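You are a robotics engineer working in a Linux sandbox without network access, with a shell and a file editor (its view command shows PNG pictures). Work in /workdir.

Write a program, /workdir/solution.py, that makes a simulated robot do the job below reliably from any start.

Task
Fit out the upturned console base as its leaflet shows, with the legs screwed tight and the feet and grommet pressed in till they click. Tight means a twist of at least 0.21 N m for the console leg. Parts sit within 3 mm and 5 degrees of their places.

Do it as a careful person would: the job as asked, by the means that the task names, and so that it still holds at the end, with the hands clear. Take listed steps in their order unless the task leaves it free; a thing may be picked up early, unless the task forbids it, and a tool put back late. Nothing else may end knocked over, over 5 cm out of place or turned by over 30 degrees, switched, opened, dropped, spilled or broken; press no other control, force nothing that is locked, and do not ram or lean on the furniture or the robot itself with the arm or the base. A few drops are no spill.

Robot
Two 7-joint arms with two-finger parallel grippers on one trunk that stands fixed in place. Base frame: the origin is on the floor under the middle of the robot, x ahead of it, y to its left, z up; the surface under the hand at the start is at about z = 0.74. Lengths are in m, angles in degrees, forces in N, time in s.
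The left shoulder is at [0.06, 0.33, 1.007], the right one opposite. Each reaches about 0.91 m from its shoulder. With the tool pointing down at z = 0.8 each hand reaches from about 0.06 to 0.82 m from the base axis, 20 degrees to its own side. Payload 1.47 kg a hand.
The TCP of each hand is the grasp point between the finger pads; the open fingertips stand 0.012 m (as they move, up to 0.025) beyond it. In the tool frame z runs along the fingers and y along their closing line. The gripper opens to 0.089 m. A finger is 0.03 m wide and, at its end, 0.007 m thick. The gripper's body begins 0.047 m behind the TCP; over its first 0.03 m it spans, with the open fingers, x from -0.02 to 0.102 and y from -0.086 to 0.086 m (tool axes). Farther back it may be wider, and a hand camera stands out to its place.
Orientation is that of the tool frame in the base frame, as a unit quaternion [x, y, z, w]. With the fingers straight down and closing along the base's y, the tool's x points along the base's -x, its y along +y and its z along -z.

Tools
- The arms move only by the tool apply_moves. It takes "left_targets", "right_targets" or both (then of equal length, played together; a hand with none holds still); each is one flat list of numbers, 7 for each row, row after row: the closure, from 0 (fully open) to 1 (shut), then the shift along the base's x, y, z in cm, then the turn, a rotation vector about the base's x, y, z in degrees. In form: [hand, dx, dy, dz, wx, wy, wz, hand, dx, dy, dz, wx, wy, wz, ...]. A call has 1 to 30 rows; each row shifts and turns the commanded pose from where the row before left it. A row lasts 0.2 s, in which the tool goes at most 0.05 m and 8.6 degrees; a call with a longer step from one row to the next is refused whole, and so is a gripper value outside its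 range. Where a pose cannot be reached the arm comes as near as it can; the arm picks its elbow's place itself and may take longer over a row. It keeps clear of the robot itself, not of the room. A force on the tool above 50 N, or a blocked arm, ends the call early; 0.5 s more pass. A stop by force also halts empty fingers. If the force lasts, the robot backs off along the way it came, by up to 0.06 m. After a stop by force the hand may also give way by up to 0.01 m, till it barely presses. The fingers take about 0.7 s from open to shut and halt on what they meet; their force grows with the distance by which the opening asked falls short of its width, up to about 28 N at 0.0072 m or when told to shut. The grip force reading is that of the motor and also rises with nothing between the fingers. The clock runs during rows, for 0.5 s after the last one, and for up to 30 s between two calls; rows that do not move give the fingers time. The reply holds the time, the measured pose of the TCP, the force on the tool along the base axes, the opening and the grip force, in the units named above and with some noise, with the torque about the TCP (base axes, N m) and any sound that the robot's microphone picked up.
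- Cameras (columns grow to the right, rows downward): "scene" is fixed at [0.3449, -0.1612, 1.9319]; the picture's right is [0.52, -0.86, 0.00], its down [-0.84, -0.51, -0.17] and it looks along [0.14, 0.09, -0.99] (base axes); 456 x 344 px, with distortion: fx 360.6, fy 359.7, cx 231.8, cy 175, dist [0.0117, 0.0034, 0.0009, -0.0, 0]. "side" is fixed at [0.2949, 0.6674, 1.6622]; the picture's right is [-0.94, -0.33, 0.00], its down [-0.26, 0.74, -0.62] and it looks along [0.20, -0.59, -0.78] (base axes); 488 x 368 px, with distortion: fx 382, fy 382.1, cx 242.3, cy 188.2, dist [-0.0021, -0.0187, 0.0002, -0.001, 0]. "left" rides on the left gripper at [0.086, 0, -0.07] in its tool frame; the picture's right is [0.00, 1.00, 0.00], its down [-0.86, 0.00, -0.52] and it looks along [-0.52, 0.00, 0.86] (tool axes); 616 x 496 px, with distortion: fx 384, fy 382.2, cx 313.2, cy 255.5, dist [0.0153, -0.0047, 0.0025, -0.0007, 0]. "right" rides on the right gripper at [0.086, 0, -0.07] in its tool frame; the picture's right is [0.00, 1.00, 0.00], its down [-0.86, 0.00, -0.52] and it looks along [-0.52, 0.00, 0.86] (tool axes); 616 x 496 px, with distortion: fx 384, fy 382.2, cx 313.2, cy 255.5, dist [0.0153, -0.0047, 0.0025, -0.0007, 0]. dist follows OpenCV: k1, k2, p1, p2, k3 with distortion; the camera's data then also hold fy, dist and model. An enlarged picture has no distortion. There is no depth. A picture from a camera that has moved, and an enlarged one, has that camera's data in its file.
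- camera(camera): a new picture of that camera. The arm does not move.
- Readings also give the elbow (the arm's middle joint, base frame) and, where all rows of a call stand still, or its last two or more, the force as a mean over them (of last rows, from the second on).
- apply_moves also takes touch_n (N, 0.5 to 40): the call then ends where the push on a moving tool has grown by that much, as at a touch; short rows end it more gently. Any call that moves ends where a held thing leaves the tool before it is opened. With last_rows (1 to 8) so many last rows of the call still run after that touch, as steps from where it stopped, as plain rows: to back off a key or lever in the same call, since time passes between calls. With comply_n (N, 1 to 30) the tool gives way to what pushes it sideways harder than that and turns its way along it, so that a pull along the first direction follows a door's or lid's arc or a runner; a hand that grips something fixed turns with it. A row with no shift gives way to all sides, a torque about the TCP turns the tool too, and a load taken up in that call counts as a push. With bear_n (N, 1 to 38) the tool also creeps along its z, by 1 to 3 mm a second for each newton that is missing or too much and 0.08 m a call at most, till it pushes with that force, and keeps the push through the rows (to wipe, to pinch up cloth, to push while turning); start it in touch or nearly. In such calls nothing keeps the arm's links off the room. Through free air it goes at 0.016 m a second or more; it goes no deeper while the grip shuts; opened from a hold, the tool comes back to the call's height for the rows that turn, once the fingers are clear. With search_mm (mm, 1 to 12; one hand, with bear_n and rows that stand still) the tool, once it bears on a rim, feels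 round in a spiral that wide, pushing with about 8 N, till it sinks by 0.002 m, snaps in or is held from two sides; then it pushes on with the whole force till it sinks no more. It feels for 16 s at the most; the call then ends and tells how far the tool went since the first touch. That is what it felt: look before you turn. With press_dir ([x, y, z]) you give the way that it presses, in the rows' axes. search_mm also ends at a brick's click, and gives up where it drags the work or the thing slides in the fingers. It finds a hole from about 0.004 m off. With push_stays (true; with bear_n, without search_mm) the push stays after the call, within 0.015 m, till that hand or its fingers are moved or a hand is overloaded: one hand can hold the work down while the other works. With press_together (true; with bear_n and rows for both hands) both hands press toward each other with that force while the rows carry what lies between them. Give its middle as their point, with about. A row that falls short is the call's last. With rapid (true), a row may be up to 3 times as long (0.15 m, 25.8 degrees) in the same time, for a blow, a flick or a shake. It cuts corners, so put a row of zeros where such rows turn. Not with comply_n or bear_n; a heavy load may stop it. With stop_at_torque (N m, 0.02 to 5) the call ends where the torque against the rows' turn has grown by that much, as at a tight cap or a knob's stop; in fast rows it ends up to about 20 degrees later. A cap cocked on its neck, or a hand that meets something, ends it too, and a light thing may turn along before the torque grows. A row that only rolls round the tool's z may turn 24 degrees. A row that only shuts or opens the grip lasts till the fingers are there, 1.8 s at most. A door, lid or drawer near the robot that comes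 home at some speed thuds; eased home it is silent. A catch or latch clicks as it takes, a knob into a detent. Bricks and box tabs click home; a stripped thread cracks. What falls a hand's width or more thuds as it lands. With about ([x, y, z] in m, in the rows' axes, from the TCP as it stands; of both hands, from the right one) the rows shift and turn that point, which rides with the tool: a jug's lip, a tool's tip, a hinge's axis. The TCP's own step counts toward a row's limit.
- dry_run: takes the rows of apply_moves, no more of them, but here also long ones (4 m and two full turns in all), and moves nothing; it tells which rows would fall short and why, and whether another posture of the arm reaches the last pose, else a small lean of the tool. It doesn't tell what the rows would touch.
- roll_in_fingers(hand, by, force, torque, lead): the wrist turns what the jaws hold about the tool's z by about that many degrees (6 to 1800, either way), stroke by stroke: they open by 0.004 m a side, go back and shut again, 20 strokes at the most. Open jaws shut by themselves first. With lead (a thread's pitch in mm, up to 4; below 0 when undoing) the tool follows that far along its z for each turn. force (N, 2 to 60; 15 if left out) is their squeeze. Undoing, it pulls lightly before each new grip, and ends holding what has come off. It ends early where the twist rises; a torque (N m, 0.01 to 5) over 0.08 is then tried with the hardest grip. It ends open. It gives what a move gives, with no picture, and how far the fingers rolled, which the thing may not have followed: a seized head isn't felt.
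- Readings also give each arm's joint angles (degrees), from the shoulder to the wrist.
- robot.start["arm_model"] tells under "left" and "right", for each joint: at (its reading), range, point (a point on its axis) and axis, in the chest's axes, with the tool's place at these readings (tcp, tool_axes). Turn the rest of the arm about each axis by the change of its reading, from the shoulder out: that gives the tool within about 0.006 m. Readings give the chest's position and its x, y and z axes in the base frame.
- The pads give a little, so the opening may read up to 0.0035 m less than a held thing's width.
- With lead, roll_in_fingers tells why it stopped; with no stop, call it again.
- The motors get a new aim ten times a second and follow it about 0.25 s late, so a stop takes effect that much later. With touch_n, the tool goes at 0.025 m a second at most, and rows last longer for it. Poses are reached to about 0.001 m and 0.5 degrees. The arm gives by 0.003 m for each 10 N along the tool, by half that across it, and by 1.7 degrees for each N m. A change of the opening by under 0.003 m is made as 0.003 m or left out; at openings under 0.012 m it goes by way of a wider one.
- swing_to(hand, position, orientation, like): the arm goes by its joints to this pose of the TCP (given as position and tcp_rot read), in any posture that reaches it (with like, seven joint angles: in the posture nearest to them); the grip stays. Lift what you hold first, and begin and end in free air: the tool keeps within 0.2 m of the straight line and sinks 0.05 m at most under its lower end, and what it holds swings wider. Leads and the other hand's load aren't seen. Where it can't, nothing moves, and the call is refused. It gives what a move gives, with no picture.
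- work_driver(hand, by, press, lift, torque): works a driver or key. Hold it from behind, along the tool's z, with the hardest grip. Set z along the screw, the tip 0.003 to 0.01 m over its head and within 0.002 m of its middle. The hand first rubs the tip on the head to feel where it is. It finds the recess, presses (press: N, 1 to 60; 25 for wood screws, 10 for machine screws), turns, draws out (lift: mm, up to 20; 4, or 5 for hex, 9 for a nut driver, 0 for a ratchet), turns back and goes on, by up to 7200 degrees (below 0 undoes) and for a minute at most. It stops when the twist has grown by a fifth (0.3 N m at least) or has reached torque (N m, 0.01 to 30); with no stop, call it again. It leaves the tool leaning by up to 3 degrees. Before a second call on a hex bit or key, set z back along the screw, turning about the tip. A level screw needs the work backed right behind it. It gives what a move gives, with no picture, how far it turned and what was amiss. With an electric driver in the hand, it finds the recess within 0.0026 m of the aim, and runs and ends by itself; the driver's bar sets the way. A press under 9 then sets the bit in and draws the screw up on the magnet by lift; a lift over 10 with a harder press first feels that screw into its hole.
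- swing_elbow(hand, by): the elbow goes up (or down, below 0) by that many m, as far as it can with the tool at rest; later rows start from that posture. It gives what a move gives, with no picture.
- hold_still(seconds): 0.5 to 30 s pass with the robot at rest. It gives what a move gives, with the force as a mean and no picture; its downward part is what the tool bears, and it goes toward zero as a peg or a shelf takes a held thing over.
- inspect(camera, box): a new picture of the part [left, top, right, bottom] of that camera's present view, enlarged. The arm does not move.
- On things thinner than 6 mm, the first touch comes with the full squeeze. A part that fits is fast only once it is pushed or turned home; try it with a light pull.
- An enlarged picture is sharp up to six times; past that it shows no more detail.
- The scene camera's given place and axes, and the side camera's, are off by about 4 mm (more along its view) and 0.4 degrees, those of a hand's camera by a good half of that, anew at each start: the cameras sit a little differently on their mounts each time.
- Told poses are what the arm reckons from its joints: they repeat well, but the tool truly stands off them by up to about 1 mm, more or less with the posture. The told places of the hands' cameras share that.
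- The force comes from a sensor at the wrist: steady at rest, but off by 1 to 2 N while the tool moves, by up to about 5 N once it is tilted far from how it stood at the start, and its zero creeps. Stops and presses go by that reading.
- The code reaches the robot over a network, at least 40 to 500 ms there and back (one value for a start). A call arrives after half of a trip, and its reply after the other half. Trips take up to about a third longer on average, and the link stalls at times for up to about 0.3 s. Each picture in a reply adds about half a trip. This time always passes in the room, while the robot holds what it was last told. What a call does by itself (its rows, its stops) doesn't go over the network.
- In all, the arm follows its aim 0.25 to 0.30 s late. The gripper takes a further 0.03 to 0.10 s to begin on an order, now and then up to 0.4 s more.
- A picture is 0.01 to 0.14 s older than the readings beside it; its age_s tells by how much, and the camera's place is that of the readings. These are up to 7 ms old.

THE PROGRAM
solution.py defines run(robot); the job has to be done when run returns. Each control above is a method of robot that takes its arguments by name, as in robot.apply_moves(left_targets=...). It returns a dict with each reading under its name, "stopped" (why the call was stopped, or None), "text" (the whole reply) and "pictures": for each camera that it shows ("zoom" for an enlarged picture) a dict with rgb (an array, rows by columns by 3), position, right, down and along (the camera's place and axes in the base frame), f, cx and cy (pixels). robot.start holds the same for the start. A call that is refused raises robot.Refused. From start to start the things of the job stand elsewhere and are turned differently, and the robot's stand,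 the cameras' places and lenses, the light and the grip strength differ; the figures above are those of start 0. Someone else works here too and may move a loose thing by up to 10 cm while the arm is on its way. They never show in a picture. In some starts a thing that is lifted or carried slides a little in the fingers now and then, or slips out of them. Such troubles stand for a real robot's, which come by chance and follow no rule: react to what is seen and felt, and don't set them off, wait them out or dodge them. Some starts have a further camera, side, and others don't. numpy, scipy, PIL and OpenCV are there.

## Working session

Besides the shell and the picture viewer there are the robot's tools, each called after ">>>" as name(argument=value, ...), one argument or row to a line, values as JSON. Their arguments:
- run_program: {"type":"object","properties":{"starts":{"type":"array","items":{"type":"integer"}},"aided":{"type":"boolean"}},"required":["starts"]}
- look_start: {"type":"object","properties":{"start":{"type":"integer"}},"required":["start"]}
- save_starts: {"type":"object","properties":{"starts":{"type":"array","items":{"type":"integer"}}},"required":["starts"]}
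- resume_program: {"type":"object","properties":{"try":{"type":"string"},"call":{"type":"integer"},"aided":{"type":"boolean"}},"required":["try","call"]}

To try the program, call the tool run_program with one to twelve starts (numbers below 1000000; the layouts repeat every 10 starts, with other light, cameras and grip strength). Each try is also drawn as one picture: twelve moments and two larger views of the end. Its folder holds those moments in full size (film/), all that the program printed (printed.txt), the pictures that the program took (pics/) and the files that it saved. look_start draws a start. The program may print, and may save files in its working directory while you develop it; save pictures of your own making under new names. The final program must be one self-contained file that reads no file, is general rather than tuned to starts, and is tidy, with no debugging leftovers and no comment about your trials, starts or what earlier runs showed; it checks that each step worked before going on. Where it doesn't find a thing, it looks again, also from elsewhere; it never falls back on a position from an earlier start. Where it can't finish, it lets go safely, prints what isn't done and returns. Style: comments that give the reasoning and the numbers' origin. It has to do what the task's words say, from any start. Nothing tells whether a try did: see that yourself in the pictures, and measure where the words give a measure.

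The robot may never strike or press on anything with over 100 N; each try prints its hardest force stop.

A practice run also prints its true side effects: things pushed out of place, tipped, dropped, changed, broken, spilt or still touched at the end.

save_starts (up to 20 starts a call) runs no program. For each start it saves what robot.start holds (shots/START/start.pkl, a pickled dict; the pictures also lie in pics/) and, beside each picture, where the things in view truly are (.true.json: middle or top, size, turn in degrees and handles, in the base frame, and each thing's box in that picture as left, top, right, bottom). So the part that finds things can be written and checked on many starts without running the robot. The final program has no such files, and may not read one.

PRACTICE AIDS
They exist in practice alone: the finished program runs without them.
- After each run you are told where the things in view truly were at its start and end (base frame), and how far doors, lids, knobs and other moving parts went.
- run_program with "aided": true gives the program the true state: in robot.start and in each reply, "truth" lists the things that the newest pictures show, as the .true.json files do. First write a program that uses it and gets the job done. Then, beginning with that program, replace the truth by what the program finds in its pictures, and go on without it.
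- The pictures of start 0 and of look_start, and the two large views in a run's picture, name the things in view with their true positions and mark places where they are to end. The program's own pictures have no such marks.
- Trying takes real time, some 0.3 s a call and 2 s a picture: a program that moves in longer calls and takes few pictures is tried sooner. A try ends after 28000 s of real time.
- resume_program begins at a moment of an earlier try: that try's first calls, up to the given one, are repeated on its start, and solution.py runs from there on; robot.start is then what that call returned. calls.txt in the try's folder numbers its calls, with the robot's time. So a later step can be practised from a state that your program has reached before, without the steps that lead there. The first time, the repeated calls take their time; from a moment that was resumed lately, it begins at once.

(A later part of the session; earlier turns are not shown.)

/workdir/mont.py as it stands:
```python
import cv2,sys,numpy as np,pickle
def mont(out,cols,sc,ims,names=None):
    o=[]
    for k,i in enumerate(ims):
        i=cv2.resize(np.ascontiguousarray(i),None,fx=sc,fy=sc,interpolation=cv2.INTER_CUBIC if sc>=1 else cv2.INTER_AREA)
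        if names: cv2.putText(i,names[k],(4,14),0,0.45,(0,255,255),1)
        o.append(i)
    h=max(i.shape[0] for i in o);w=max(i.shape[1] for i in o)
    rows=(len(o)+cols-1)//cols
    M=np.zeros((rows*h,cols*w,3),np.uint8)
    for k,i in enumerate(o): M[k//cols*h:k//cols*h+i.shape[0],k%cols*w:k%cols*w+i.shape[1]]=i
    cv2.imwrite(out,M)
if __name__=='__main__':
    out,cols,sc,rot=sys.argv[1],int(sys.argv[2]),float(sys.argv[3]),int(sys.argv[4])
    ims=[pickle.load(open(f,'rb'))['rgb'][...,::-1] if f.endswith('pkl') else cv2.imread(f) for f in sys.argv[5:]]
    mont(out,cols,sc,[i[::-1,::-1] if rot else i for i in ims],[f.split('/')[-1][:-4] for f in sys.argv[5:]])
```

```bash
cd /workdir; cat src/c_vision.py src/d_bench.py
```

```text
# ---------------------------------------------------------------- pictures

COLOURS = 'green', 'wood', 'brass', 'red', 'dark', 'light'


def sample(image, pixels):
    """The image's values at these pixels (rows x columns x 2); zero outside it."""
    return cv2.remap(image, pixels.astype(np.float32), None, cv2.INTER_LINEAR)


class View:
    """A picture of a hand's camera, without distortion, with the fingers masked out."""

    def __init__(self, picture, fingers, mount, white):
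        self.lens = np.array([[picture['f'], 0, picture['cx']],
                              [0, picture.get('fy', picture['f']), picture['cy']], [0, 0, 1]])
        self.told = frame(picture['position'], [picture['right'], picture['down'], picture['along']])
        self.camera = self.told @ mount
        self.eye = self.camera[:3, 3]
        rgb = picture['rgb'] if 'dist' not in picture else cv2.undistort(picture['rgb'], self.lens, picture['dist'])
        self.rgb = (rgb / white).astype(np.float32)
        self.zoom = picture['f'] / 384

        hidden = self.silhouette(fingers, np.eye(4))
        hidden[[0, -1]] = hidden[:, [0, -1]] = 1
        self.clear = 1 - cv2.dilate(hidden, np.ones((int(9 * self.zoom),) * 2)).astype(np.float32)

        # Slopes of brightness and of two colour differences, relative to the local brightness.
        # Colour counts more: a grey foot is about as bright as the green bench.
        red, green, blue = cv2.split(self.rgb)
        blur = 0.9 * self.zoom ** 0.5
        grey = (red + green + blue) / 3
        layers = cv2.merge([cv2.GaussianBlur(grey, (0, 0), blur),
                            cv2.GaussianBlur(2.5 * (green - (red + blue) / 2), (0, 0), 1.5 * blur),
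                            cv2.GaussianBlur(0.7 * (red - blue), (0, 0), 1.5 * blur)])
        self.level = cv2.GaussianBlur(grey, (0, 0), 3 * blur) + 20
        self.slopes = [cv2.Sobel(layers, -1, *order, scale=1 / 8) for order in ((1, 0), (0, 1))]

    @cached_property
    def colours(self):
        """A mask for each of COLOURS. The limits lie between the materials' log colour ratios once
        the base is made white: bench (0.11, 0.05), plywood (0.06, 0.5), brass (0.37, 1.2),
        grommet and plinth (-0.02, 0.45), steel and black or grey plastic (0, 0)."""
        red, green, blue = cv2.split(np.log(cv2.GaussianBlur(self.rgb, (0, 0), 1.5) + 8))
        tint, warmth = green - (red + blue) / 2, red - blue
        bench, grey = (tint > 0.05) & (warmth < 0.28), (tint <= 0.05) & (warmth < 0.22)
        # Light is told from dark by the bench or, where that is out of view, by the white base.
        light = green > (np.median(green[bench]) + 0.25 if bench.mean() > 0.05 else np.percentile(green, 90) - 0.45)
        return np.dstack([bench, (tint > 0.03) & (tint < 0.17) & (warmth >= 0.28), (tint >= 0.17) & (warmth > 0.6),
                          (tint <= 0.03) & (warmth >= 0.22), grey & ~light, grey & light]).astype(np.float32)

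    def project(self, points):
        """The pixels of these points, and how many pixels a metre spans there."""
        local = (points - self.eye) @ self.camera[:3, :3]
        depth = np.maximum(local[..., 2], 0.005)
        return local[..., :2] / depth[..., None] * self.lens.diagonal()[:2] + self.lens[:2, 2], self.lens[0, 0] / depth

    def shows(self, points):
        return sample(self.clear, self.project(points)[0][None])[0] > 0.9

    def silhouette(self, solids, pose):
        mask = np.zeros(self.rgb.shape[:2], np.uint8)
        for corners in solids:
            pixels = self.project(carry(pose, corners))[0]
            cv2.fillConvexPoly(mask, cv2.convexHull(pixels.round().astype(np.int32)), 1)
        return mask

    def edges(self, shape, pose):
        """The shape's edge points that this view shows: place, pixel, scale, the edge's
        normal in the picture, and whether the point lies on an outline."""
        seen, outline = shape.edges((self.eye - pose[:3, 3]) @ pose[:3, :3])
        points = carry(pose, shape.points[seen])
        pixels, scale = self.project(points)
        along = self.project(points + MM * shape.tangents[seen] @ pose[:3, :3].T)[0] - pixels
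        length = np.linalg.norm(along, axis=1)
        normals = along[:, ::-1] * [1, -1] / (length[:, None] + 1e-9)
        keep = self.shows(points) & (length > 0.25 * MM * scale)
        return points[keep], pixels[keep], scale[keep], normals[keep], outline[keep]

    def contrast(self, pixels, normals, outline):
        """At pixels (n x m x 2): the slope across each of the n edges, and how surely (0 to 1)
        an edge of that direction lies there."""
        right, down = (sample(slope, pixels) for slope in self.slopes)
        # Brightness counts less on outlines, where shadows and the sheen of round things would mislead.
        gains = np.where(outline[:, None, None], [0.45, 1, 1], [1, 0.5, 1])
        u, v = (np.float32(part[:, None, None] * gains) for part in normals.T)
        across, along = np.sum((right * u + down * v) ** 2, axis=2), np.sum((right * v - down * u) ** 2, axis=2)
        # The grain of a picture gives slopes of about 1 % a pixel.
        grain = (0.01 * sample(self.level, pixels) / self.zoom ** 0.5) ** 2
        return np.sqrt(across), across / (across + 4 * along + grain + 1e-6)

    def match(self, pixels, scale, normals, outline, reach):
        """How far along its normal (m) each edge point is from the likeliest edge, and how sure that edge is."""
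        steps = np.linspace(-2.5, 2.5, 21)
        width = np.maximum(reach * scale, 0.7)
        probes = pixels[:, None] + (width[:, None] * steps)[..., None] * normals[:, None]
        slope, sure = self.contrast(probes, normals, outline)
        before, here, after = slope[:, :-2], slope[:, 1:-1], slope[:, 2:]
        merit = sure[:, 1:-1] * (here >= before) * (here > after) * np.exp(-steps[1:-1] ** 2 / 4)
        best = np.arange(len(pixels)), np.argmax(merit * here ** 0.3, axis=1)
        between = (before[best] - after[best]) / (2 * (before[best] + after[best] - 2 * here[best]) - 1e-9)
        return (steps[best[1] + 1] + 0.25 * np.clip(between, -1, 1)) * width / scale, merit[best]


def fit(shape, pose, views, reaches=(3, 2, 1.3, 0.8, 0.6, 0.6), give=(10, 10, 10, 10, 10, 20)):
    """Moves the shape's edges onto those in the views, looking less far (mm) in each round.
    Give is how far the pose may be off along and about its own axes (mm, degrees).
    Returns the pose and the share of its edges that the views bear out."""
    spring = 0.6 * MM / (np.array(give) * np.repeat([MM, np.pi / 180], 3))
    gone, support = np.zeros(6), 0.0
    for reach in reaches:
        rows, gaps, merits, weights = [], [], [], []
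        for view in views:
            points, pixels, scale, normals, outline = view.edges(shape, pose)
            if len(points) < 10:
                continue
            gap, merit = view.match(pixels, scale, normals, outline, reach * MM)
            slant = np.sum(normals * (pixels - view.lens[:2, 2]), axis=1) / view.lens[0, 0]
            way = np.c_[normals, -slant] @ view.camera[:3, :3].T @ pose[:3, :3]
            rows.append(np.c_[way, np.cross((points - pose[:3, 3]) @ pose[:3, :3], way)])
            gaps.append(gap), merits.append(merit), weights.append(np.where(outline, 1, 0.5))
        if not rows:
            return pose, 0.0
        rows, gaps, merits, weights = map(np.concatenate, (rows, gaps, merits, weights))
        change = np.zeros(6)
        for _ in range(4):
            trust = weights * merits / (1 + ((gaps - rows @ change) / (0.5 * reach * MM)) ** 2)
            change = np.linalg.solve(rows.T * trust @ rows + np.diag(spring ** 2),
                                     rows.T * trust @ gaps - spring ** 2 * gone)
        gone += change
        pose = pose @ shift(*change[:3]) @ turn(*np.degrees(change[3:]))
        support = np.average(merits, weights=weights)
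    return pose, support


def search(shape, poses, offsets, views, keep=2):
    """Tries each pose at each offset, and returns those that put most of the edges on edges."""
    tried = []
    for pose in poses:
        score = np.zeros(len(offsets))
        for view in views:
            edges = view.edges(shape, pose)
            points, _, _, normals, outline = (values[::1 + len(values) // 60] for values in edges)
            if len(points):
                score += view.contrast(view.project(points[:, None] + offsets)[0], normals, outline)[1].mean(axis=0)
        tried.append((score.max(), shift(*offsets[score.argmax()]) @ pose))
    return [pose for _, pose in sorted(tried, key=lambda item: -item[0])[:keep]]


def calibrate(views, base):
    """The camera's true seat on its mount and the base's pose, from views of the base with the
    hand turned in different ways. The base lies level, at a height that is known from touch."""
    sightings = []
    for view in views:
        pose, support = fit(BASE, base, [view], reaches=(6, 4, 3, 2, 1.3, 0.8, 0.6, 0.6), give=(10, 10, 5, 1, 1, 3))
        if support > 0.55:
            points, pixels, scale = view.edges(BASE, pose)[:3]
            sightings.append((view, carry(inverse(pose), points[::5]), pixels[::5], scale[::5, None]))

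    def poses(x):
        return shift(*x[:3] * MM) @ turn(*x[3:6]), base @ shift(*x[6:8] * MM) @ turn(z=x[8])

    def misfit(x):
        mount, placed = poses(x)
        # The told seat is off by about 2.5 mm and 0.25 degrees.
        errors = [0.5 * x[:3] / 2.5, 0.5 * x[3:6] / 0.25]
        for view, points, pixels, scale in sightings:
            moved = carry(view.camera @ inverse(view.told @ mount) @ placed, points)
            errors.append(np.ravel((view.project(moved)[0] - pixels) / scale / MM))
        return np.concatenate(errors)

    result = least_squares(misfit, np.zeros(9), loss='soft_l1', f_scale=0.5)
    return (*poses(result.x), len(sightings), np.std(result.fun))


# ---------------------------------------------------------------- the bench

CELL = 2 * MM
GRID = np.dstack(np.meshgrid(np.arange(0.0, 1.1, CELL), np.arange(-0.8, 0.8, CELL), 0.0, indexing='ij'))
JIG = Shape([lattice((-106, 106), (-156, 156), (-30, -6))], spacing=1.0)

# The ways a part can lie, as turns about its own x, the likely ones first. They follow from the
# shapes: a plate tips from its pins onto a long edge, a foot from its stem onto its rim.
RESTS = {'grommet': ((0, 180), (72, 90)),
         'plate': ((0, 23, -23), (180, 120, -120, 90, -90)),
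         'leg': ((90,), (0, 180)),
         'plinth': ((0,), (180, -22, -154, 90, -90)),
         'foot': ((0, 180), (35, 90))}
PAINT = {'grommet': ['red'], 'plate': ['dark', 'light'], 'leg': ['brass', 'dark', 'light', 'red'],
         'plinth': ['red', 'dark', 'light'], 'foot': ['dark', 'light']}
# Beliefs in a part: enough to go by, and enough to look no further.
LIKELY, SURE = 0.45, 0.63


@dataclass(eq=False)
class Part:
    kind: str
    pose: np.ndarray
    fitted: bool = False

    @property
    def shape(self):
        return SHAPES[self.kind]


def cells(points):
    """The index of the grid cell under each point."""
    index = np.rint((points[..., :2] - GRID[0, 0, :2]) / CELL).astype(int)
    return index[..., 0].clip(0, GRID.shape[0] - 1), index[..., 1].clip(0, GRID.shape[1] - 1)


def widened(heights, margin):
    size = 2 * round(margin / CELL) + 1
    return cv2.dilate(heights.astype(np.float32), cv2.getStructuringElement(cv2.MORPH_ELLIPSE, (size, size)))


def patches(mask):
    """The convex outline (column, row) of each connected patch of a grid mask, the largest first."""
    contours = cv2.findContours(mask.astype(np.uint8), cv2.RETR_EXTERNAL, cv2.CHAIN_APPROX_SIMPLE)[0]
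    return sorted(map(cv2.convexHull, contours), key=cv2.contourArea, reverse=True)


def rectangle(outline, height):
    """The rectangle round a patch: its pose, with x along it, its length and its width."""
    (column, row), (width, length), angle = cv2.minAreaRect(outline)
    middle = GRID[0, 0] + [row * CELL, column * CELL, height]
    return shift(*middle) @ turn(z=90 * (width > length) - angle), max(width, length) * CELL, min(width, length) * CELL


def plan_view(views, height):
    """For each colour, the share of the views that show it over each cell at this height.
    The views agree on a thing only at its true height."""
    total, count = np.zeros((*GRID.shape[:2], len(COLOURS)), np.float32), 1e-6
    for view in views:
        pixels = view.project(GRID + height * UP)[0]
        shown = sample(view.clear, pixels)[..., None]
        total, count = total + shown * sample(view.colours, pixels), count + shown
    return dict(zip(COLOURS, np.moveaxis(total / count, 2, 0)))


def stamp(heights, shape, pose):
    """Raises a height map to the top of the shape."""
    for corners, planes in zip(shape.solids, shape.planes):
        rows, columns = cells(carry(pose, corners))
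        window = slice(rows.min(), rows.max() + 1), slice(columns.min(), columns.max() + 1)
        planes = planes @ inverse(pose)
        rise = planes[:, 2] + 1e-9
        crossing = -(GRID[window] @ planes[:, :3].T + planes[:, 3]) / rise
        top, bottom = crossing[..., rise > 0].min(axis=2), crossing[..., rise < 0].max(axis=2)
        heights[window] = np.maximum(heights[window], np.where(top > bottom, top, 0))


def headroom(heights, poses, points):
    """For each pose, how far the points that it carries stay above a height map."""
    def lowest(poses, points):
        placed = carry(poses, points)
        return (placed[..., 2] - heights[cells(placed)]).min(axis=1)

    poses = np.reshape(poses, (-1, 4, 4))
    room = lowest(poses, points[::13])
    # Only poses that a few of the points have not ruled out are worth all of them.
    for batch in np.array_split(np.flatnonzero(room > 0), 1 + len(poses) // 200):
        room[batch] = lowest(poses[batch], points)
    return room


def belief(part, support, views):
    """How well (0 to 1) the views bear a part out: half by the support of its edges,
    half by how much more of its colours lies within its outline than just round it."""
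    within, around = [], []
    for view in views:
        mask = view.silhouette(part.shape.solids, part.pose)
        band = cv2.dilate(mask, np.ones((round(15 * view.zoom),) * 2)) - cv2.dilate(mask, np.ones((3, 3)))
        within.append(view.colours[mask * view.clear > 0])
        around.append(view.colours[band * view.clear > 0])
    if min(sum(map(len, within)), sum(map(len, around))) == 0:
        return 0.0
    excess = np.vstack(within).mean(axis=0) - np.vstack(around).mean(axis=0)
    return (support + sum(max(0, excess[COLOURS.index(name)]) for name in PAINT[part.kind])) / 2


def best_views(views, points):
    """The three views that show most of these points, and from nearest."""
    shown = [view for view in views if view.shows(points).mean() > 0.4]
    return sorted(shown, key=lambda view: np.linalg.norm(view.eye - points.mean(axis=0)) - view.shows(points).mean())[:3]


class Bench:
    """What lies where: the fixed things as a height map, and the parts."""

    def __init__(self, base):
        self.base, self.parts = base, []
        self.level, self.wall = JIG.lowest(base), -np.inf
        self.fixed = np.full(GRID.shape[:2], self.level, np.float32)
        self.bare = self.open = np.ones(GRID.shape[:2], bool)

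    def relief(self, without=None):
        heights = self.fixed.copy()
        for part in self.parts:
            if part is not without:
                stamp(heights, part.shape, part.pose)
        return heights

    def loose(self, kind):
        return [part for part in self.parts if part.kind == kind and not part.fitted]

    def map_fixtures(self, views):
        ground, trays = plan_view(views, self.level), plan_view(views, self.level + 14 * MM)
        top = cv2.fillConvexPoly(np.zeros(GRID.shape[:2], np.uint8), patches(ground['green'] > 0.5)[0], 1) > 0
        heights = np.zeros(GRID.shape[:2], np.float32)
        for outline in patches(ndimage.binary_opening(top & (trays['wood'] > 0.6))):
            # Trays are 12 mm high, the small block and the rails 16 mm; anything smaller is a stain.
            area = cv2.contourArea(outline) * CELL ** 2
            if area > 0.03 ** 2:
                cv2.fillConvexPoly(heights, outline, 0.012 if area > 0.1 ** 2 else 0.016)
        for outline in patches((heights > 0) & (trays['dark'] + trays['light'] > 0.3)):
            # Steel pegs stand 8 mm out of the trays.
            if cv2.contourArea(outline) * CELL ** 2 < 0.011 ** 2:
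                cv2.circle(heights, np.rint(outline.mean(axis=(0, 1))).astype(int).tolist(), 2, 0.020, -1)

        # The leaflet is the one wide thing behind the base. It leans back by 28 degrees and is 0.28 m high.
        covered = top & (ground['green'] + ground['wood'] < 0.3) & (GRID[..., 0] > self.base[0, 3] + 0.15)
        leaflet = np.maximum.accumulate(ndimage.binary_opening(covered, np.ones((15, 75))), axis=0)
        heights = np.maximum(heights, np.minimum(1.9 * CELL * np.cumsum(leaflet, axis=0), 0.3))
        # A wall stands 10 mm from the bench's right end.
        self.wall = np.median(GRID[0, np.argmax(top[top.any(axis=1)], axis=1), 1]) - 0.010
        heights[:, GRID[0, :, 1] < self.wall] = 2.0

        self.fixed = heights + self.level
        stamp(self.fixed, JIG, self.base)
        stamp(self.fixed, BASE, self.base)
        self.open = widened(~top | leaflet, 8 * MM) == 0
        self.bare = self.open & (self.fixed < self.level + MM)

    def find_parts(self, views, counts):
        """Finds the loose parts anew: patches of their colours tell where to look, their edges how they lie."""
        self.parts = [part for part in self.parts if part.fitted]
        plans = [plan_view(views, self.level + height * MM) for height in (12, 26, 42, 64)]
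        on_base = np.zeros(GRID.shape[:2])
        stamp(on_base, JIG, self.base)
        for plan in plans:
            # Glare can make a dark part look light; on the white base only dark tells.
            plan['grey'] = plan['dark'] + plan['light'] * (on_base == 0)

        for plan in (plans[3], plans[0]):
            strips = [rectangle(outline, 0) for outline in patches(self.vacant() & (plan['red'] > 0.55))[:6]]
            self.explain([pose for pose, length, _ in strips if length > 0.2], ['plinth'], views, counts)
        for colour, size, share, kinds in (('brass', 8, 0.06, ['leg']), ('red', 15, 0.1, ['grommet']),
                                           ('grey', 14, 0.18, ['foot', 'plate'])):
            blobs = [cv2.GaussianBlur(marks, (0, 0), size * MM / CELL) - cv2.GaussianBlur(marks, (0, 0), 3 * size * MM / CELL)
                     for marks in np.array([plan[colour] for plan in plans[:3]]) * self.vacant()]
            blobs = np.max(blobs, axis=0)
            peaks = (blobs > share) & (blobs == widened(blobs, 0.016))
            self.explain([shift(*spot) for spot in GRID[peaks][np.argsort(-blobs[peaks])[:12]]], kinds, views, counts)

    def explain(self, spots, kinds, views, counts):
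        """Adds the parts that lie at these spots: first the plain cases, then, while
        parts are missing, those that lie in an odd way or are poorly seen."""
        def missing():
            return [kind for kind in kinds if sum(part.kind == kind for part in self.parts) < counts[kind]]

        def add(score, part, limit):
            if score > limit and part.kind in missing() and all(
                    np.linalg.norm(part.pose[:3, 3] - other.pose[:3, 3]) > 0.022 for other in self.parts):
                self.parts.append(part)
                LOG('found', part.kind, round(score, 2), DESC(part.pose))
            elif limit == LIKELY and score > 0.38 and part not in self.parts: LOG('  dropped', part.kind, round(score, 2), DESC(part.pose))

        guesses = [(0.0, None)] * len(spots)
        for odd, (index, spot) in itertools.product((0, 1), enumerate(spots)):
            if guesses[index][0] <= SURE:
                tried = [self.identify(kind, tilt, spot, views) for kind in missing() for tilt in RESTS[kind][odd]]
                guesses[index] = max([guesses[index]] + tried, key=lambda guess: guess[0])
                add(*guesses[index], SURE)
        for guess in sorted(guesses, key=lambda guess: -guess[0]):
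            add(*guess, LIKELY)

    def vacant(self):
        """Where a part that isn't known yet may lie."""
        return self.open & (widened(self.relief() > self.fixed, 4 * MM) == 0)

    def identify(self, kind, tilt, spot, views):
        """How a part of this kind and tilt would best explain a patch of colour, and the belief in it."""
        shape = SHAPES[kind]
        ground = self.fixed[cells(carry(spot, lattice(range(-24, 25, 8), range(-24, 25, 8), [0])))]
        low, high = np.percentile(np.minimum(ground, self.level + 0.035), [10, 90])
        # Stems and pins sink up to 13 mm into the holes of trays and block.
        rises = np.arange(max(self.level, low - 13 * MM), high + 3 * MM, 4 * MM) / MM
        span = np.arange(-18, 19, 3) if kind in ('leg', 'plinth') else np.arange(-9, 10, 3)
        headings = {'plinth': (-1.5, 0, 1.5, 178.5, 180, 181.5),
                    'plate': range(0, 180, 12)}.get(kind, range(0, 360, 10) if tilt % 180 else [0])
        # The patch marks a leg's brass end, and the middle of the other parts.
        poses = [shape.resting(spot @ turn(z=heading) @ turn(x=tilt) @ shift(z=24 * MM * (kind == 'leg')), 0)
                 for heading in headings]
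        views = best_views(views, carry(shift(z=high) @ poses[0], shape.points))
        guesses = []
        for pose in search(shape, poses, lattice(span, span, rises), views):
            pose, support = fit(shape, pose, views, give=(5, 5, 5, 3, 3, 10))
            part = Part(kind, pose)
            sunk = max(0, rises[0] - 3 - shape.lowest(pose) / MM)
            guesses.append((belief(part, support, views) - 0.03 * sunk, part))
        return max(guesses, key=lambda guess: guess[0])
```

```bash
cd /workdir; cat src/e_hand.py src/f_arm.py; cat dev.py
```

```text
# ---------------------------------------------------------------- the hand and its grips

WIDEST = 0.0888
CAMERA = frame([0.086, 0, -0.07], [[0, 1, 0], [-0.86, 0, -0.52], [-0.52, 0, 0.86]])
# The gripper's body, the box on its back, the camera on its strut and the wrist, each about 3 mm oversize.
PALM = [np.vstack([lattice((-21, 21), (-54, 54), [-46]), lattice((-39, 39), (-52, 52), [-150])]),
        lattice((-58, -33), (-18, 18), (-118, -72)),
        np.vstack([lattice([x], (-17, 17), [z]) for x, z in ((99, -59), (112, -83), (30, -130), (30, -108), (71, -76))]),
        lathe((42, -288), (50, -150))]


def fingertip(opening):
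    """How far the fingertips stand beyond the TCP. The fingers ride on 55 mm links, which
    gives the stated 12 mm when open and 25 mm at the most."""
    return np.sqrt(0.055 ** 2 - (opening / 2 - 0.009) ** 2) - 0.030


def finger_solids(opening):
    """Pad, back and linkage of each finger, in the tool frame, as measured in side views."""
    half, tip = opening / 2 / MM, fingertip(opening) / MM
    finger = [lattice((-15, 15), (half, half + 7), (tip - 39, tip)),
              lattice((-8, 8), (half + 7, half + 13.5), (tip - 45, tip - 9)),
              np.vstack([lattice((-14.5, 14.5), (half + 2, half + 18), (tip - 56, tip - 41)),
                         lattice((-14.5, 14.5), (13, 30), (-60, -50))]),
              np.vstack([lattice((-7, 7), (half + 8, half + 20), (tip - 56, tip - 42)),
                         lattice((-7, 7), (45, 54 + 0.75 * half), (tip - 75, tip - 65))])]
    return [corners * [1, side, 1] for corners in finger for side in (1, -1)]


@cache
def hand_points(millimetres):
    """Points all over the hand at this opening."""
    return np.vstack([skin(finger_solids(millimetres * MM), 4 * MM), skin(PALM, 11 * MM)])


@dataclass(eq=False)
class Grip:
    tool: np.ndarray  # the tool's pose in the part's frame
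    width: int  # mm between the pads
    opening: int  # mm between the pads on the way in
    bite: float  # mm that the tips pass the middle of what they pinch
    pitch: int  # degrees between the fingers and the way down into the part's seat
    fitting: bool  # whether the part can go into its seat in this grip


ROUND, ALONG, ACROSS = range(-180, 180, 15), (0, 180), (90, 270)
# Where each kind can be pinched: width, places (x, z), headings, pitches and bites. The first row is
# the grip that it is fitted in: straight from above, with the tips 1.5 mm or more clear of what they would meet.
PINCHES = {
    'grommet': [(44, [(0, 6.5)], ROUND, [0], [2.5]),
                (44, [(0, 6.5)], ROUND, ROUND, [3, 7, 12])],
    'plate': [(28, [(0, 6)], ROUND, [0], [3]),
              (38, [(0, -1)], ALONG, ROUND, [-3, 0, 3, 6, 10]),
              (62, [(0, -1)], ACROSS, ROUND, [-3, 0, 3, 6, 10])],
    'leg': [(32, [(0, 18)], ROUND, [0], [4, 8, 13]),
            (32, [(0, 14), (0, 3), (0, -12)], ROUND, ROUND, [3, 7, 12])],
    'plinth': [(12, [(-30, 20), (30, 20)], ALONG, [0], [8, 14]),
               (12, [(-30, 20), (30, 20)], ALONG, [-20, 20], [8]),
               (12, [(-30, -20), (30, -20)], ALONG, [180], [4, 12])],
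    'foot': [(42, [(0, 5)], ROUND, [0], [2.5, 4, 8, 12]),
             (42, [(0, 5)], ROUND, ROUND, [3, 7, 12])],
}


@cache
def grips_for(kind):
    return [Grip(downward(x * MM, 0, z * MM, heading, pitch) @ shift(z=bite * MM - fingertip(width * MM)),
                 width, width + play, bite, pitch, row == 0)
            for row, (width, *choices) in enumerate(PINCHES[kind])
            for (x, z), heading, pitch, bite, play in itertools.product(*choices, (10, 22))
            if bite > 0 or 30 <= abs(pitch) <= 150]


def second_grips(kind, hold, width):
    """The fitting grips that the other hand can take while one holds the part, the deepest first."""
    holder = [ConvexHull(corners).equations
              for corners in PALM + finger_solids(width * MM) + finger_solids((width + 12) * MM)]
    free = []
    for grip in grips_for(kind):
        if grip.fitting and grip.opening - grip.width < 15:
            points = carry(inverse(hold) @ grip.tool, hand_points(grip.opening)[::2])
            if all((points @ planes[:, :3].T + planes[:, 3]).max(axis=1).min() > 3 * MM for planes in holder):
                free.append(grip)
    return sorted(free, key=lambda grip: -grip.bite)


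# ---------------------------------------------------------------- the arms

class Trouble(Exception):
    """A step went wrong in a way that a new look and a new try may mend."""


class Arm:
    def __init__(self, robot, name):
        self.robot, self.name, self.side = robot, name, 1 if name == 'left' else -1
        self.reply, self.closure, self.sounds = robot.start, 0.0, ''
        # What calibration finds: the camera's seat and colour cast, and the base as this arm reckons it.
        self.mount, self.white, self.base = np.eye(4), np.ones(3), None
        # The part in the fingers, and the tool's pose in that part's frame.
        self.part = self.hold = None

        model, chest = robot.start['arm_model'][name], frame(robot.start['chest position'], robot.start['chest axes'])
        self.zero, self.range = np.array(model['at']), np.array(model['range'])
        self.points = carry(chest, np.array(model['point']))
        self.axes = np.array(model['axis']) @ chest[:3, :3].T
        self.axes /= np.linalg.norm(self.axes, axis=1, keepdims=True)
        self.home = chest @ frame(model['tcp'], model['tool_axes'])
        # Parked, the hand is above all that stands on the bench and out of the other arm's way.
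        self.parked = downward(0.40, self.side * 0.33, 1.05, 0)

    def chain(self, angles):
        """For rows of joint angles: the tool's poses, and a point on each joint's axis and that axis."""
        pose = np.tile(np.eye(4), (len(angles), 1, 1))
        points, axes = [], []
        for point, axis, change in zip(self.points, self.axes, np.radians(angles - self.zero).T):
            points.append(pose[:, :3, :3] @ point + pose[:, :3, 3])
            axes.append(pose[:, :3, :3] @ axis)
            joint = np.tile(np.eye(4), (len(angles), 1, 1))
            joint[:, :3, :3] = Rotation.from_rotvec(np.outer(change, axis)).as_matrix()
            joint[:, :3, 3] = point - joint[:, :3, :3] @ point
            pose = pose @ joint
        return pose @ self.home, np.stack(points, 1), np.stack(axes, 1)

    def solve(self, poses, angles):
        """Joint angles near the given ones that reach the poses, and whether they do. The third joint stays."""
        angles, used = np.array(angles, float), [0, 1, 3, 4, 5]
        for _ in range(14):
            tool, points, axes = self.chain(angles)
            error = np.c_[poses[:, :3, 3] - tool[:, :3, 3], 0.25 * (poses[:, :3, 2] - tool[:, :3, 2])]
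            slopes = np.concatenate([np.cross(axes, tool[:, None, :3, 3] - points),
                                     0.25 * np.cross(axes, tool[:, None, :3, 2])], 2)[:, used]
            change = np.linalg.solve(slopes @ slopes.transpose(0, 2, 1) + 2e-5 * np.eye(5), slopes @ error[..., None])
            change = np.degrees(change[..., 0])
            angles[:, used] += change / np.maximum(1, np.abs(change).max(1, keepdims=True) / 25)
        tool, points, axes = self.chain(angles)
        across = np.sum(np.cross(tool[:, :3, 0], poses[:, :3, 0]) * axes[:, 6], 1)
        roll = np.degrees(np.arctan2(across, np.sum(tool[:, :3, 0] * poses[:, :3, 0], 1)))
        angles[:, 6] = (angles[:, 6] + roll + 180) % 360 - 180
        inside = np.all((angles > self.range[:, 0] + 3) & (angles < self.range[:, 1] - 3), 1)
        return angles, inside & (np.linalg.norm(error, axis=1) < 0.5 * MM)

    def wall_gap(self, angles, bench):
        """How far elbow, forearm and wrist stay from the wall, as balls on the arm's outer side."""
        _, points, axes = self.chain(angles)
        elbow, wrist = points[:, 3], points[:, 4]
        balls = [(elbow + self.side * 0.085 * axes[:, 3], 0.06), (wrist + self.side * 0.04 * axes[:, 5], 0.045),
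                 (0.8 * wrist + 0.2 * elbow + self.side * 0.07 * axes[:, 5], 0.04), (wrist, 0.055)]
        return np.min([middle[:, 1] - radius for middle, radius in balls], axis=0) - bench.wall

    def postures(self, poses, bench):
        """Joint angles for working at each of these poses, and the strain of that: infinite where the arm can't."""
        poses = np.reshape(poses, (-1, 4, 4))
        angles, strain = np.zeros((len(poses), 7)), np.full(len(poses), np.inf)
        wrists = poses[:, :3, 3] - 0.247 * poses[:, :3, 2]
        # Past this line the arm would come near the other, parked one.
        todo = np.flatnonzero(np.minimum(self.side * wrists[:, 1], self.side * poses[:, 1, 3]) > -0.14)
        for swivel in (0, -35, 35):
            if len(todo) == 0:
                break
            reach = wrists[todo] - self.points[1]
            guess = np.tile([0.0, 15, swivel, 100, 0, 65, 0], (len(todo), 1))
            guess[:, 0] = np.degrees(np.arctan2(reach[:, 1], reach[:, 0])) * self.axes[0, 2] - swivel
            found, reached = self.solve(poses[todo], guess)
            # Short straight moves from there need room at each joint's ends, a bent elbow and a bent wrist.
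            reached &= np.all((found > self.range[:, 0] + 14) & (found < self.range[:, 1] - 14), axis=1)
            reached &= (found[:, 3] > 44) & (found[:, 5] > 12)
            clear = self.wall_gap(found, bench) > 0.015
            cost = np.abs(found[:, 4]) / 90 + np.abs(found[:, 6]) / 180 + 20 / found[:, 5] + 60 / found[:, 3]
            angles[todo], strain[todo] = found, np.where(reached & clear, cost, np.inf)
            todo = todo[reached & ~clear]
        return angles, strain

    def read(self, what):
        return np.array(self.reply[f'{self.name}_{what}'])

    @property
    def pose(self):
        return frame(self.read('position'), Rotation.from_quat(self.read('tcp_rot')).as_matrix().T)

    @property
    def opening(self):
        return float(self.read('grip_width'))

    def body(self):
        """Points all over the hand and what it holds, in the tool frame."""
        points = hand_points(round(self.opening / MM))
        return np.vstack([points, carry(inverse(self.hold), self.part.shape.surface)]) if self.part else points

    def fingers(self):
        return [carry(self.pose, corners) for corners in finger_solids(self.opening)]

    def call(self, control, may_stop=False, **arguments):
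        """Runs a control, notes what was heard, and tells whether it was stopped."""
        self.reply = control(**arguments)
        self.sounds += ''.join(line for line in self.reply['text'].splitlines() if line.startswith('heard'))
        LOGCALL(self, control, arguments)
        # The thinnest thing that is gripped is 12 mm.
        if self.part and (self.opening < 6 * MM or 'left the' in (self.reply['stopped'] or '')):
            kind, self.part = self.part.kind, None
            raise Trouble(f'the {kind} slipped out of the {self.name} hand')
        if self.reply['stopped'] and not may_stop:
            raise Trouble(self.reply['stopped'])
        return bool(self.reply['stopped'])

    def rows(self, steps, **options):
        """Plays steps (m and degrees, base axes), each as one row; a guarded or bearing call may stop early."""
        for first in range(0, len(steps), 30):
            rows = [[self.closure, *(100 * step[:3]), *step[3:]] for step in np.array(steps[first:first + 30], float)]
            if self.call(self.robot.apply_moves, bool(options), **{f'{self.name}_targets': np.ravel(rows).tolist()}, **options):
                return True
        return False

    def move(self, goal, speed=0.12, **options):
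        """Goes straight to the goal."""
        offset, twist = step_between(self.pose, goal)
        count = int(np.ceil(max(np.linalg.norm(offset) / (0.2 * speed), np.linalg.norm(twist) / 8) - 0.005))
        return self.rows([np.r_[offset, twist] / count for _ in range(count)], **options)

    def bear(self, newtons, seconds, **options):
        """Pushes along the tool with this force."""
        self.rows([np.zeros(6)] * round(seconds / 0.2), bear_n=newtons, **options)

    def jaws(self, opening):
        closure = float(np.clip(1 - opening / WIDEST, 0, 1))
        if closure != self.closure:
            self.closure = closure
            self.rows([np.zeros(6)])

    def swing_to(self, pose, angles):
        self.call(self.robot.swing_to, hand=self.name, position=pose[:3, 3].tolist(),
                  orientation=Rotation.from_matrix(pose[:3, :3]).as_quat().tolist(), like=angles.tolist())

    def travel(self, goal, bench):
        """Goes up into free air, swings over, and comes straight down to the goal."""
        # Free air begins above the height of a plinth board, wherever someone may have put one.
        relief = np.maximum(bench.relief(), bench.level + 0.062)
        near, far, body = widened(relief, 0.01), widened(relief, 0.024), self.body()

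        def in_the_clear(pose, room):
            while (found := headroom(far, pose, body)[0]) < room - 1e-4:
                # Only the wall is too high to rise above.
                pose = (shift(y=0.01) if found < -0.5 else shift(z=room - found)) @ pose
            return pose

        def swing(pose, angles, splits):
            way = np.linspace(self.read('joint angles'), angles, 25)
            path = self.chain(way)[0]
            bow = np.linalg.norm(path[:, :3, 3] - np.linspace(path[0, :3, 3], path[-1, :3, 3], 25), axis=1).max()
            sag = min(path[0, 2, 3], path[-1, 2, 3]) - path[:, 2, 3].min()
            gaps = self.wall_gap(way, bench)
            # swing_to itself allows a bow of 0.2 m and a sag of 0.05 m.
            if bow < 0.17 and sag < 0.04 and headroom(near, path, body).min() > 0.004 and gaps.min() >= min(gaps[0], gaps[-1], 0.008):
                return self.swing_to(pose, angles)
            if splits == 0:
                raise Trouble(f'the {self.name} arm finds no free way')
            via = in_the_clear(path[12], 0.03)
            options, reached = self.solve(np.array([via] * 3), way[12] + np.outer([0, -20, 20], [-1, 0, 1, 0, 0, 0, 0]))
            swing(via, options[np.argmax(np.minimum(self.wall_gap(options, bench), 0.015) + reached)], splits - 1)
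            swing(pose, angles, splits - 1)

        angles, strain = self.postures(goal, bench)
        if not np.isfinite(strain[0]):
            raise Trouble(f'the {self.name} arm does not reach {goal[:3, 3].round(3)}')
        if np.abs(goal - self.pose).max() > 0.01:
            over = in_the_clear(goal, 0.015)
            self.move(in_the_clear(self.pose, 0.015))
            swing(over, self.solve(over[None], angles)[0][0], 4)
            if over is not goal:
                self.move(goal)

    def look(self, at=None, hidden=()):
        """A view of the hand's camera; enlarged round these points, if any are given."""
        # A picture is up to 0.14 s older than the pose that comes with it.
        time.sleep(0.2)
        if at is None:
            self.reply = self.robot.camera(camera=self.name)
        else:
            lens = self.robot.start['pictures'][self.name]
            local = carry(inverse(self.pose @ CAMERA), at)
            pixels = local[:, :2] / np.maximum(local[:, 2:], 0.01) * lens['f'] + [lens['cx'], lens['cy']]
            size = np.array(lens['rgb'].shape[1::-1])
            half = size / 2 * np.clip(np.max((np.ptp(pixels, axis=0) + 80) / size), 0.3, 1)
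            middle = np.clip((pixels.min(axis=0) + pixels.max(axis=0)) / 2, half, size - half)
            self.reply = self.robot.inspect(camera=self.name, box=np.r_[middle - half, middle + half].astype(int).tolist())
        picture, = self.reply['pictures'].values()
        LOGPIC(self, picture, self.fingers() + list(hidden))
        return View(picture, self.fingers() + list(hidden), self.mount, self.white)


import pickle,numpy as np,cv2,glob,sys,time
from mont import mont
np.set_printoptions(precision=2,suppress=True,linewidth=170)
import os
for f in sorted(glob.glob('/workdir/src/?_*.py')): exec(compile(open(f).read(),f,'exec'))
def ld(f): return pickle.load(open(f,'rb'))
def view(f,mount=np.eye(4),white=np.ones(3)):
    p=ld(f);return View(p,p['fingers'],p['mount'],p['white']) if 'fingers' in p else View(p,[carry(p.get('tool',shift(z=5)),c) for c in finger_solids(p.get('width',0.0888))],mount,white)
def draw(v,items,im=None,gain=1.0):
    im=np.clip(v.rgb[...,::-1]*gain,0,255).astype(np.uint8).copy() if im is None else im
    for sh,T in items:
        P,px,s,n,o=v.edges(sh,T)
        for (u,w),oo in zip(px,o): cv2.circle(im,(int(round(u*16)),int(round(w*16))),10,(0,0,255) if oo else (0,255,255),-1,cv2.LINE_AA,4)
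    return im
def desc(T): return f'{T[:3,3]*1000} head {heading_of(T):.1f} tilt {tilt_of(T):.1f}'
def dataset(R):
    i=int(R.split('start')[1]);from tr import truth
    T=truth(i%10);by=[t for t in T if t['name']=='console base'][0]['centre'][1];out={}
    for h in('left','right'):
        z=np.load(f'{R}/touch_{h}.npy')[1,0]-fingertip(0)
        vs=[view(f'{R}/cal_{h}{k}.pkl') for k in range(5)]
        m,b,n,e=calibrate(vs,shift(0.585,by,z))
        w=[np.median(v.rgb[(v.silhouette(BASE.solids[:1],b)>0)&(v.clear>0.5)],0) for v in vs]
        white=np.mean(w,0);white/=white.mean()
        out[h]=dict(m=m,b=b,n=n,e=e,w=np.array(w),white=white,views=[view(f'{R}/sv_{h}{k}.pkl',m,white) for k in range(6)],cal=[view(f'{R}/cal_{h}{k}.pkl',m,white) for k in range(5)])
    return T,out
DESC=desc
def LOG(*a): print(*a)
```

View /workdir/start0/pics/000_scene.png

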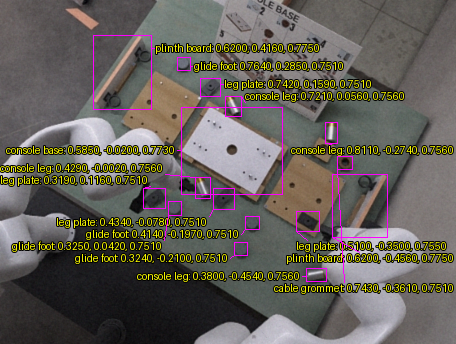

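```bash
cd /workdir; cat c6.py; cat tr.py mont.py; cat solution.py | tail -60; ls runs; ls runs/007_start5 | head -80; ls v | tail -20
```

```text
import dev
from dev import *
COUNTS=dict(grommet=1,plate=4,leg=4,plinth=2,foot=4)
KIND={'cable grommet':'grommet','leg plate':'plate','console leg':'leg','plinth board':'plinth','glide foot':'foot'}
ims=[];log=[]
dev.LOG=lambda *a: log.append(a)
for R in sys.argv[1:]:
    T,D=dataset(R);vs=D['left']['views']+D['right']['views'];t0=time.time();log.clear()
    B=Bench(D['right']['b']);B.map_fixtures(vs);t1=time.time();B.find_parts(vs,COUNTS)
    print(R,len(B.parts),'time',round(t1-t0,1),round(time.time()-t1,1),'wall',round(GRID[0,(B.fixed[0]>1.5).sum(),1]-B.base[1,3],4))
    sc={a[3]:a[2] for a in log};o=[]
    for t in T:
        if t['name'] not in KIND: continue
        k=KIND[t['name']];c=lambda p:(p.pose@shift(y=0.026*(k=='plinth')))[:3,3]-t['centre']
        P=[p for p in B.parts if p.kind==k]
        if not P: print('MISSING',t);continue
        p=min(P,key=lambda p:np.linalg.norm(c(p)));e=np.linalg.norm(c(p))*1000
        o.append(f"{k[:3]} {sc[desc(p.pose)]:.2f} {e:.1f}mm {tilt_of(p.pose)-t['tilt']:.0f}d"+(' !!!' if e>3.5 else ''))
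    print('  ',' | '.join(o))
    for a in log:
        if 'drop' in a[0]: print(*a)
    pickle.dump(dict(fixed=B.fixed,base=B.base,bare=B.bare,open=B.open,parts=[(p.kind,p.pose) for p in B.parts]),open(R+'/bench.pk','wb'))
    ims.append(cv2.applyColorMap(np.clip((B.relief()-B.level)*3500+20*B.bare,0,255).astype(np.uint8),cv2.COLORMAP_TURBO)[::-1,::-1][40:470])
mont('v/a.png',2,1.1,ims[:6])
import json,glob,sys,pickle
def truth(i):
    T={}
    for f in glob.glob(f'shots/{i}/pics/*.true.json'):
        for t in json.load(open(f))['things']:
            T[(t['name'],tuple(t['centre']))]=t
    return [T[k] for k in sorted(T)]
if __name__=='__main__':
  for i in map(int,sys.argv[1:]):
    d=pickle.load(open(f'shots/{i}/start.pkl','rb'))
    print('start',i,list(d['pictures']),d['left_position'],d['right_position'],d['chest position'])
    for t in truth(i): print('  ',t['name'][-6:],t['centre'],t['yaw'],t['tilt'],t['foot_top_z'],{k:v for k,v in t.items() if k not in('name','centre','yaw','tilt','foot_top_z','size','box')} or '')
import cv2,sys,numpy as np,pickle
def mont(out,cols,sc,ims,names=None):
    o=[]
    for k,i in enumerate(ims):
        i=cv2.resize(np.ascontiguousarray(i),None,fx=sc,fy=sc,interpolation=cv2.INTER_CUBIC if sc>=1 else cv2.INTER_AREA)
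        if names: cv2.putText(i,names[k],(4,14),0,0.45,(0,255,255),1)
        o.append(i)
    h=max(i.shape[0] for i in o);w=max(i.shape[1] for i in o)
    rows=(len(o)+cols-1)//cols
    M=np.zeros((rows*h,cols*w,3),np.uint8)
    for k,i in enumerate(o): M[k//cols*h:k//cols*h+i.shape[0],k%cols*w:k%cols*w+i.shape[1]]=i
    cv2.imwrite(out,M)
if __name__=='__main__':
    out,cols,sc,rot=sys.argv[1],int(sys.argv[2]),float(sys.argv[3]),int(sys.argv[4])
    ims=[pickle.load(open(f,'rb'))['rgb'][...,::-1] if f.endswith('pkl') else cv2.imread(f) for f in sys.argv[5:]]
    mont(out,cols,sc,[i[::-1,::-1] if rot else i for i in ims],[f.split('/')[-1][:-4] for f in sys.argv[5:]])
        q, ok = self.solve(pose, j3)
        if not ok[0]: print('unreachable', pose[:3,3], q); return None
        self.reply = self.robot.swing_to(hand=self.name, position=pose[:3, 3].tolist(),
            orientation=Rotation.from_matrix(pose[:3, :3]).as_quat().tolist(), like=q[0].tolist())
        return self.reply

    def rows(self, offset=(0,0,0), twist=(0,0,0), speed=0.2, still=0, **options):
        count = int(np.ceil(max(np.linalg.norm(offset) / (0.2 * speed), np.linalg.norm(twist) / 8)))
        rows = [[self.closure, *(np.array(offset) * 100 / count), *(np.array(twist) / count)] for _ in range(count)] + [[self.closure] + [0] * 6] * still
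        for first in range(0, len(rows), 30):
            self.reply = self.robot.apply_moves(**{self.name + '_targets': np.ravel(rows[first:first + 30]).tolist()}, **options)
            if self.reply['stopped']: break
        return self.reply

    def move(self, pose, **kw):
        return self.rows(*step_between(self.pose, pose), **kw)

    def jaws(self, width, still=1):
        self.closure = float(np.clip(1 - width / 0.0888, 0, 1))
        return self.rows(still=still)

import pickle, time
np.set_printoptions(precision=4, suppress=True, linewidth=170)
def save(name,pic,**extra):
    pickle.dump(dict(pic,**extra),open(name+'.pkl','wb'))
def snap(arm,name,P=None,rad=0.045):
    r=arm.robot.camera(camera=arm.name);pic=r['pictures'][arm.name];save(name,pic,tool=arm.pose,hand=arm.name,truth=r.get('truth'),width=float(arm.read('grip_width')))
    if P is not None:
        d=np.array(P)-pic['position'];z=d@pic['along']
        u,v=d@pic['right']/z*pic['f']+pic['cx'],d@pic['down']/z*pic['fy']+pic['cy'];h=rad*pic['f']/z
        H,W=pic['rgb'].shape[:2]
        b=[max(0,int(u-h*1.24)),max(0,int(v-h)),min(W,int(u+h*1.24)),min(H,int(v+h))]
        try: save(name+'z',arm.robot.inspect(camera=arm.name,box=b)['pictures']['zoom'],tool=arm.pose,hand=arm.name,truth=r.get('truth'),width=float(arm.read('grip_width')))
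        except arm.robot.Refused as e: print(name,b,e)
def show(A,tag=''):
    r=A.reply
    extra=[l for l in r['text'].split('\n') if not l.startswith(('t:','left_','right_','chest','left joints','right joints'))]
    print(tag,'t',r['t'],A.read('position'),'F',A.read('force'),'T',A.read('ft_torque'),'w',A.read('grip_width'),A.read('finger_force'),extra)
def run(robot):
    L=Arm(robot,'left');R=Arm(robot,'right');A=R
    def sw(A,T,j3=0):
        try: r=A.swing(T,j3)
        except robot.Refused as e: print('refused',e);return
        if r and r['stopped']: print(T[:3,3],r['stopped'])
    def sh(tag,A=R): print(tag,A.reply['t'],A.read('position'),A.read('force'),A.read('joint angles'),(A.reply['stopped'] or '')[:90],[l[:150] for l in A.reply['text'].split('\n') if not l.startswith(('t:','left_','right_','chest','left joints','right joints','stopped'))])
    sw(L,downward(0.40,0.33,1.05,0));sw(R,downward(0.45,-0.30,1.05,0))
    A.jaws(0);sw(A,downward(0.45,-0.50,0.95,-90,60));A.rows([0,-0.05,0],speed=0.015,touch_n=3);sh('tip')
    A.rows([0,0.12,0]);A.jaws(0.022)
    for j3 in (0,-45):
        sw(A,downward(0.60,-0.42,0.87,0),j3);sh('at');A.rows([0,-0.1,0],speed=0.015,touch_n=3);sh('wall');A.rows([0,0.08,0]);sh('back')
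    A.rows([0,0,0.1]);A.rows([0,0,-0.1],still=10);sh('updown')
    # hand-over, crossed fingers
    L.jaws(0.042);R.jaws(0.06)
    sw(R,downward(0.45,-0.30,1.05,0));sw(L,downward(0.42,0.02,0.98,-90,90));sh('L',L)
    sw(R,downward(0.42,-0.1,0.98,90,90)@turn(z=90));sh('R');R.rows([0,0.085,0],speed=0.02,touch_n=3);sh('in');R.jaws(0.042);sh('shut');snap(R,'h0');R.rows([0,-0.1,0])
    L.jaws(0.032);R.jaws(0.05)
    sw(L,downward(0.42,0.0,0.9,-90,45));sh('L',L)
    T=L.pose@shift(0.05,0,0.012)@turn(y=-90)
    for spin in (0,180):
        sw(R,T@turn(z=spin)@shift(z=-0.08));sh('R');R.move(T@turn(z=spin),speed=0.02,touch_n=3);print(T[:3,3]);sh('in');snap(R,f'h{spin+1}');R.move(T@turn(z=spin)@shift(z=-0.15))
002_start0
003_start0
004_start0
004_start6
005_start11
006_start20
006_start21
006_start22
006_start23
006_start25
006_start27
006_start29
006_start4
006_start6
006_start8
007_start5
008_start5
009_start5
010_start5
011_start5
calls.txt
fdone.pkl
fheld.pkl
film
film.png
fin.pkl
fover.pkl
fpre.pkl
ftouch.pkl
gdone.pkl
gheld.pkl
gin.pkl
gover.pkl
gpre.pkl
gtouch.pkl
l2held.pkl
l2pre.pkl
lbear.pkl
ldone.pkl
lheld.pkl
lpre.pkl
lroll0.pkl
lroll1.pkl
lroll2.pkl
lroll3.pkl
lroll4.pkl
lstood.pkl
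ltouch.pkl
lup.pkl
pdone.pkl
pheld.pkl
pics
pin.pkl
pover.pkl
ppre.pkl
printed.txt
ptouch.pkl
solution.py
a.png
b.png
o1.txt
sv6.png
```

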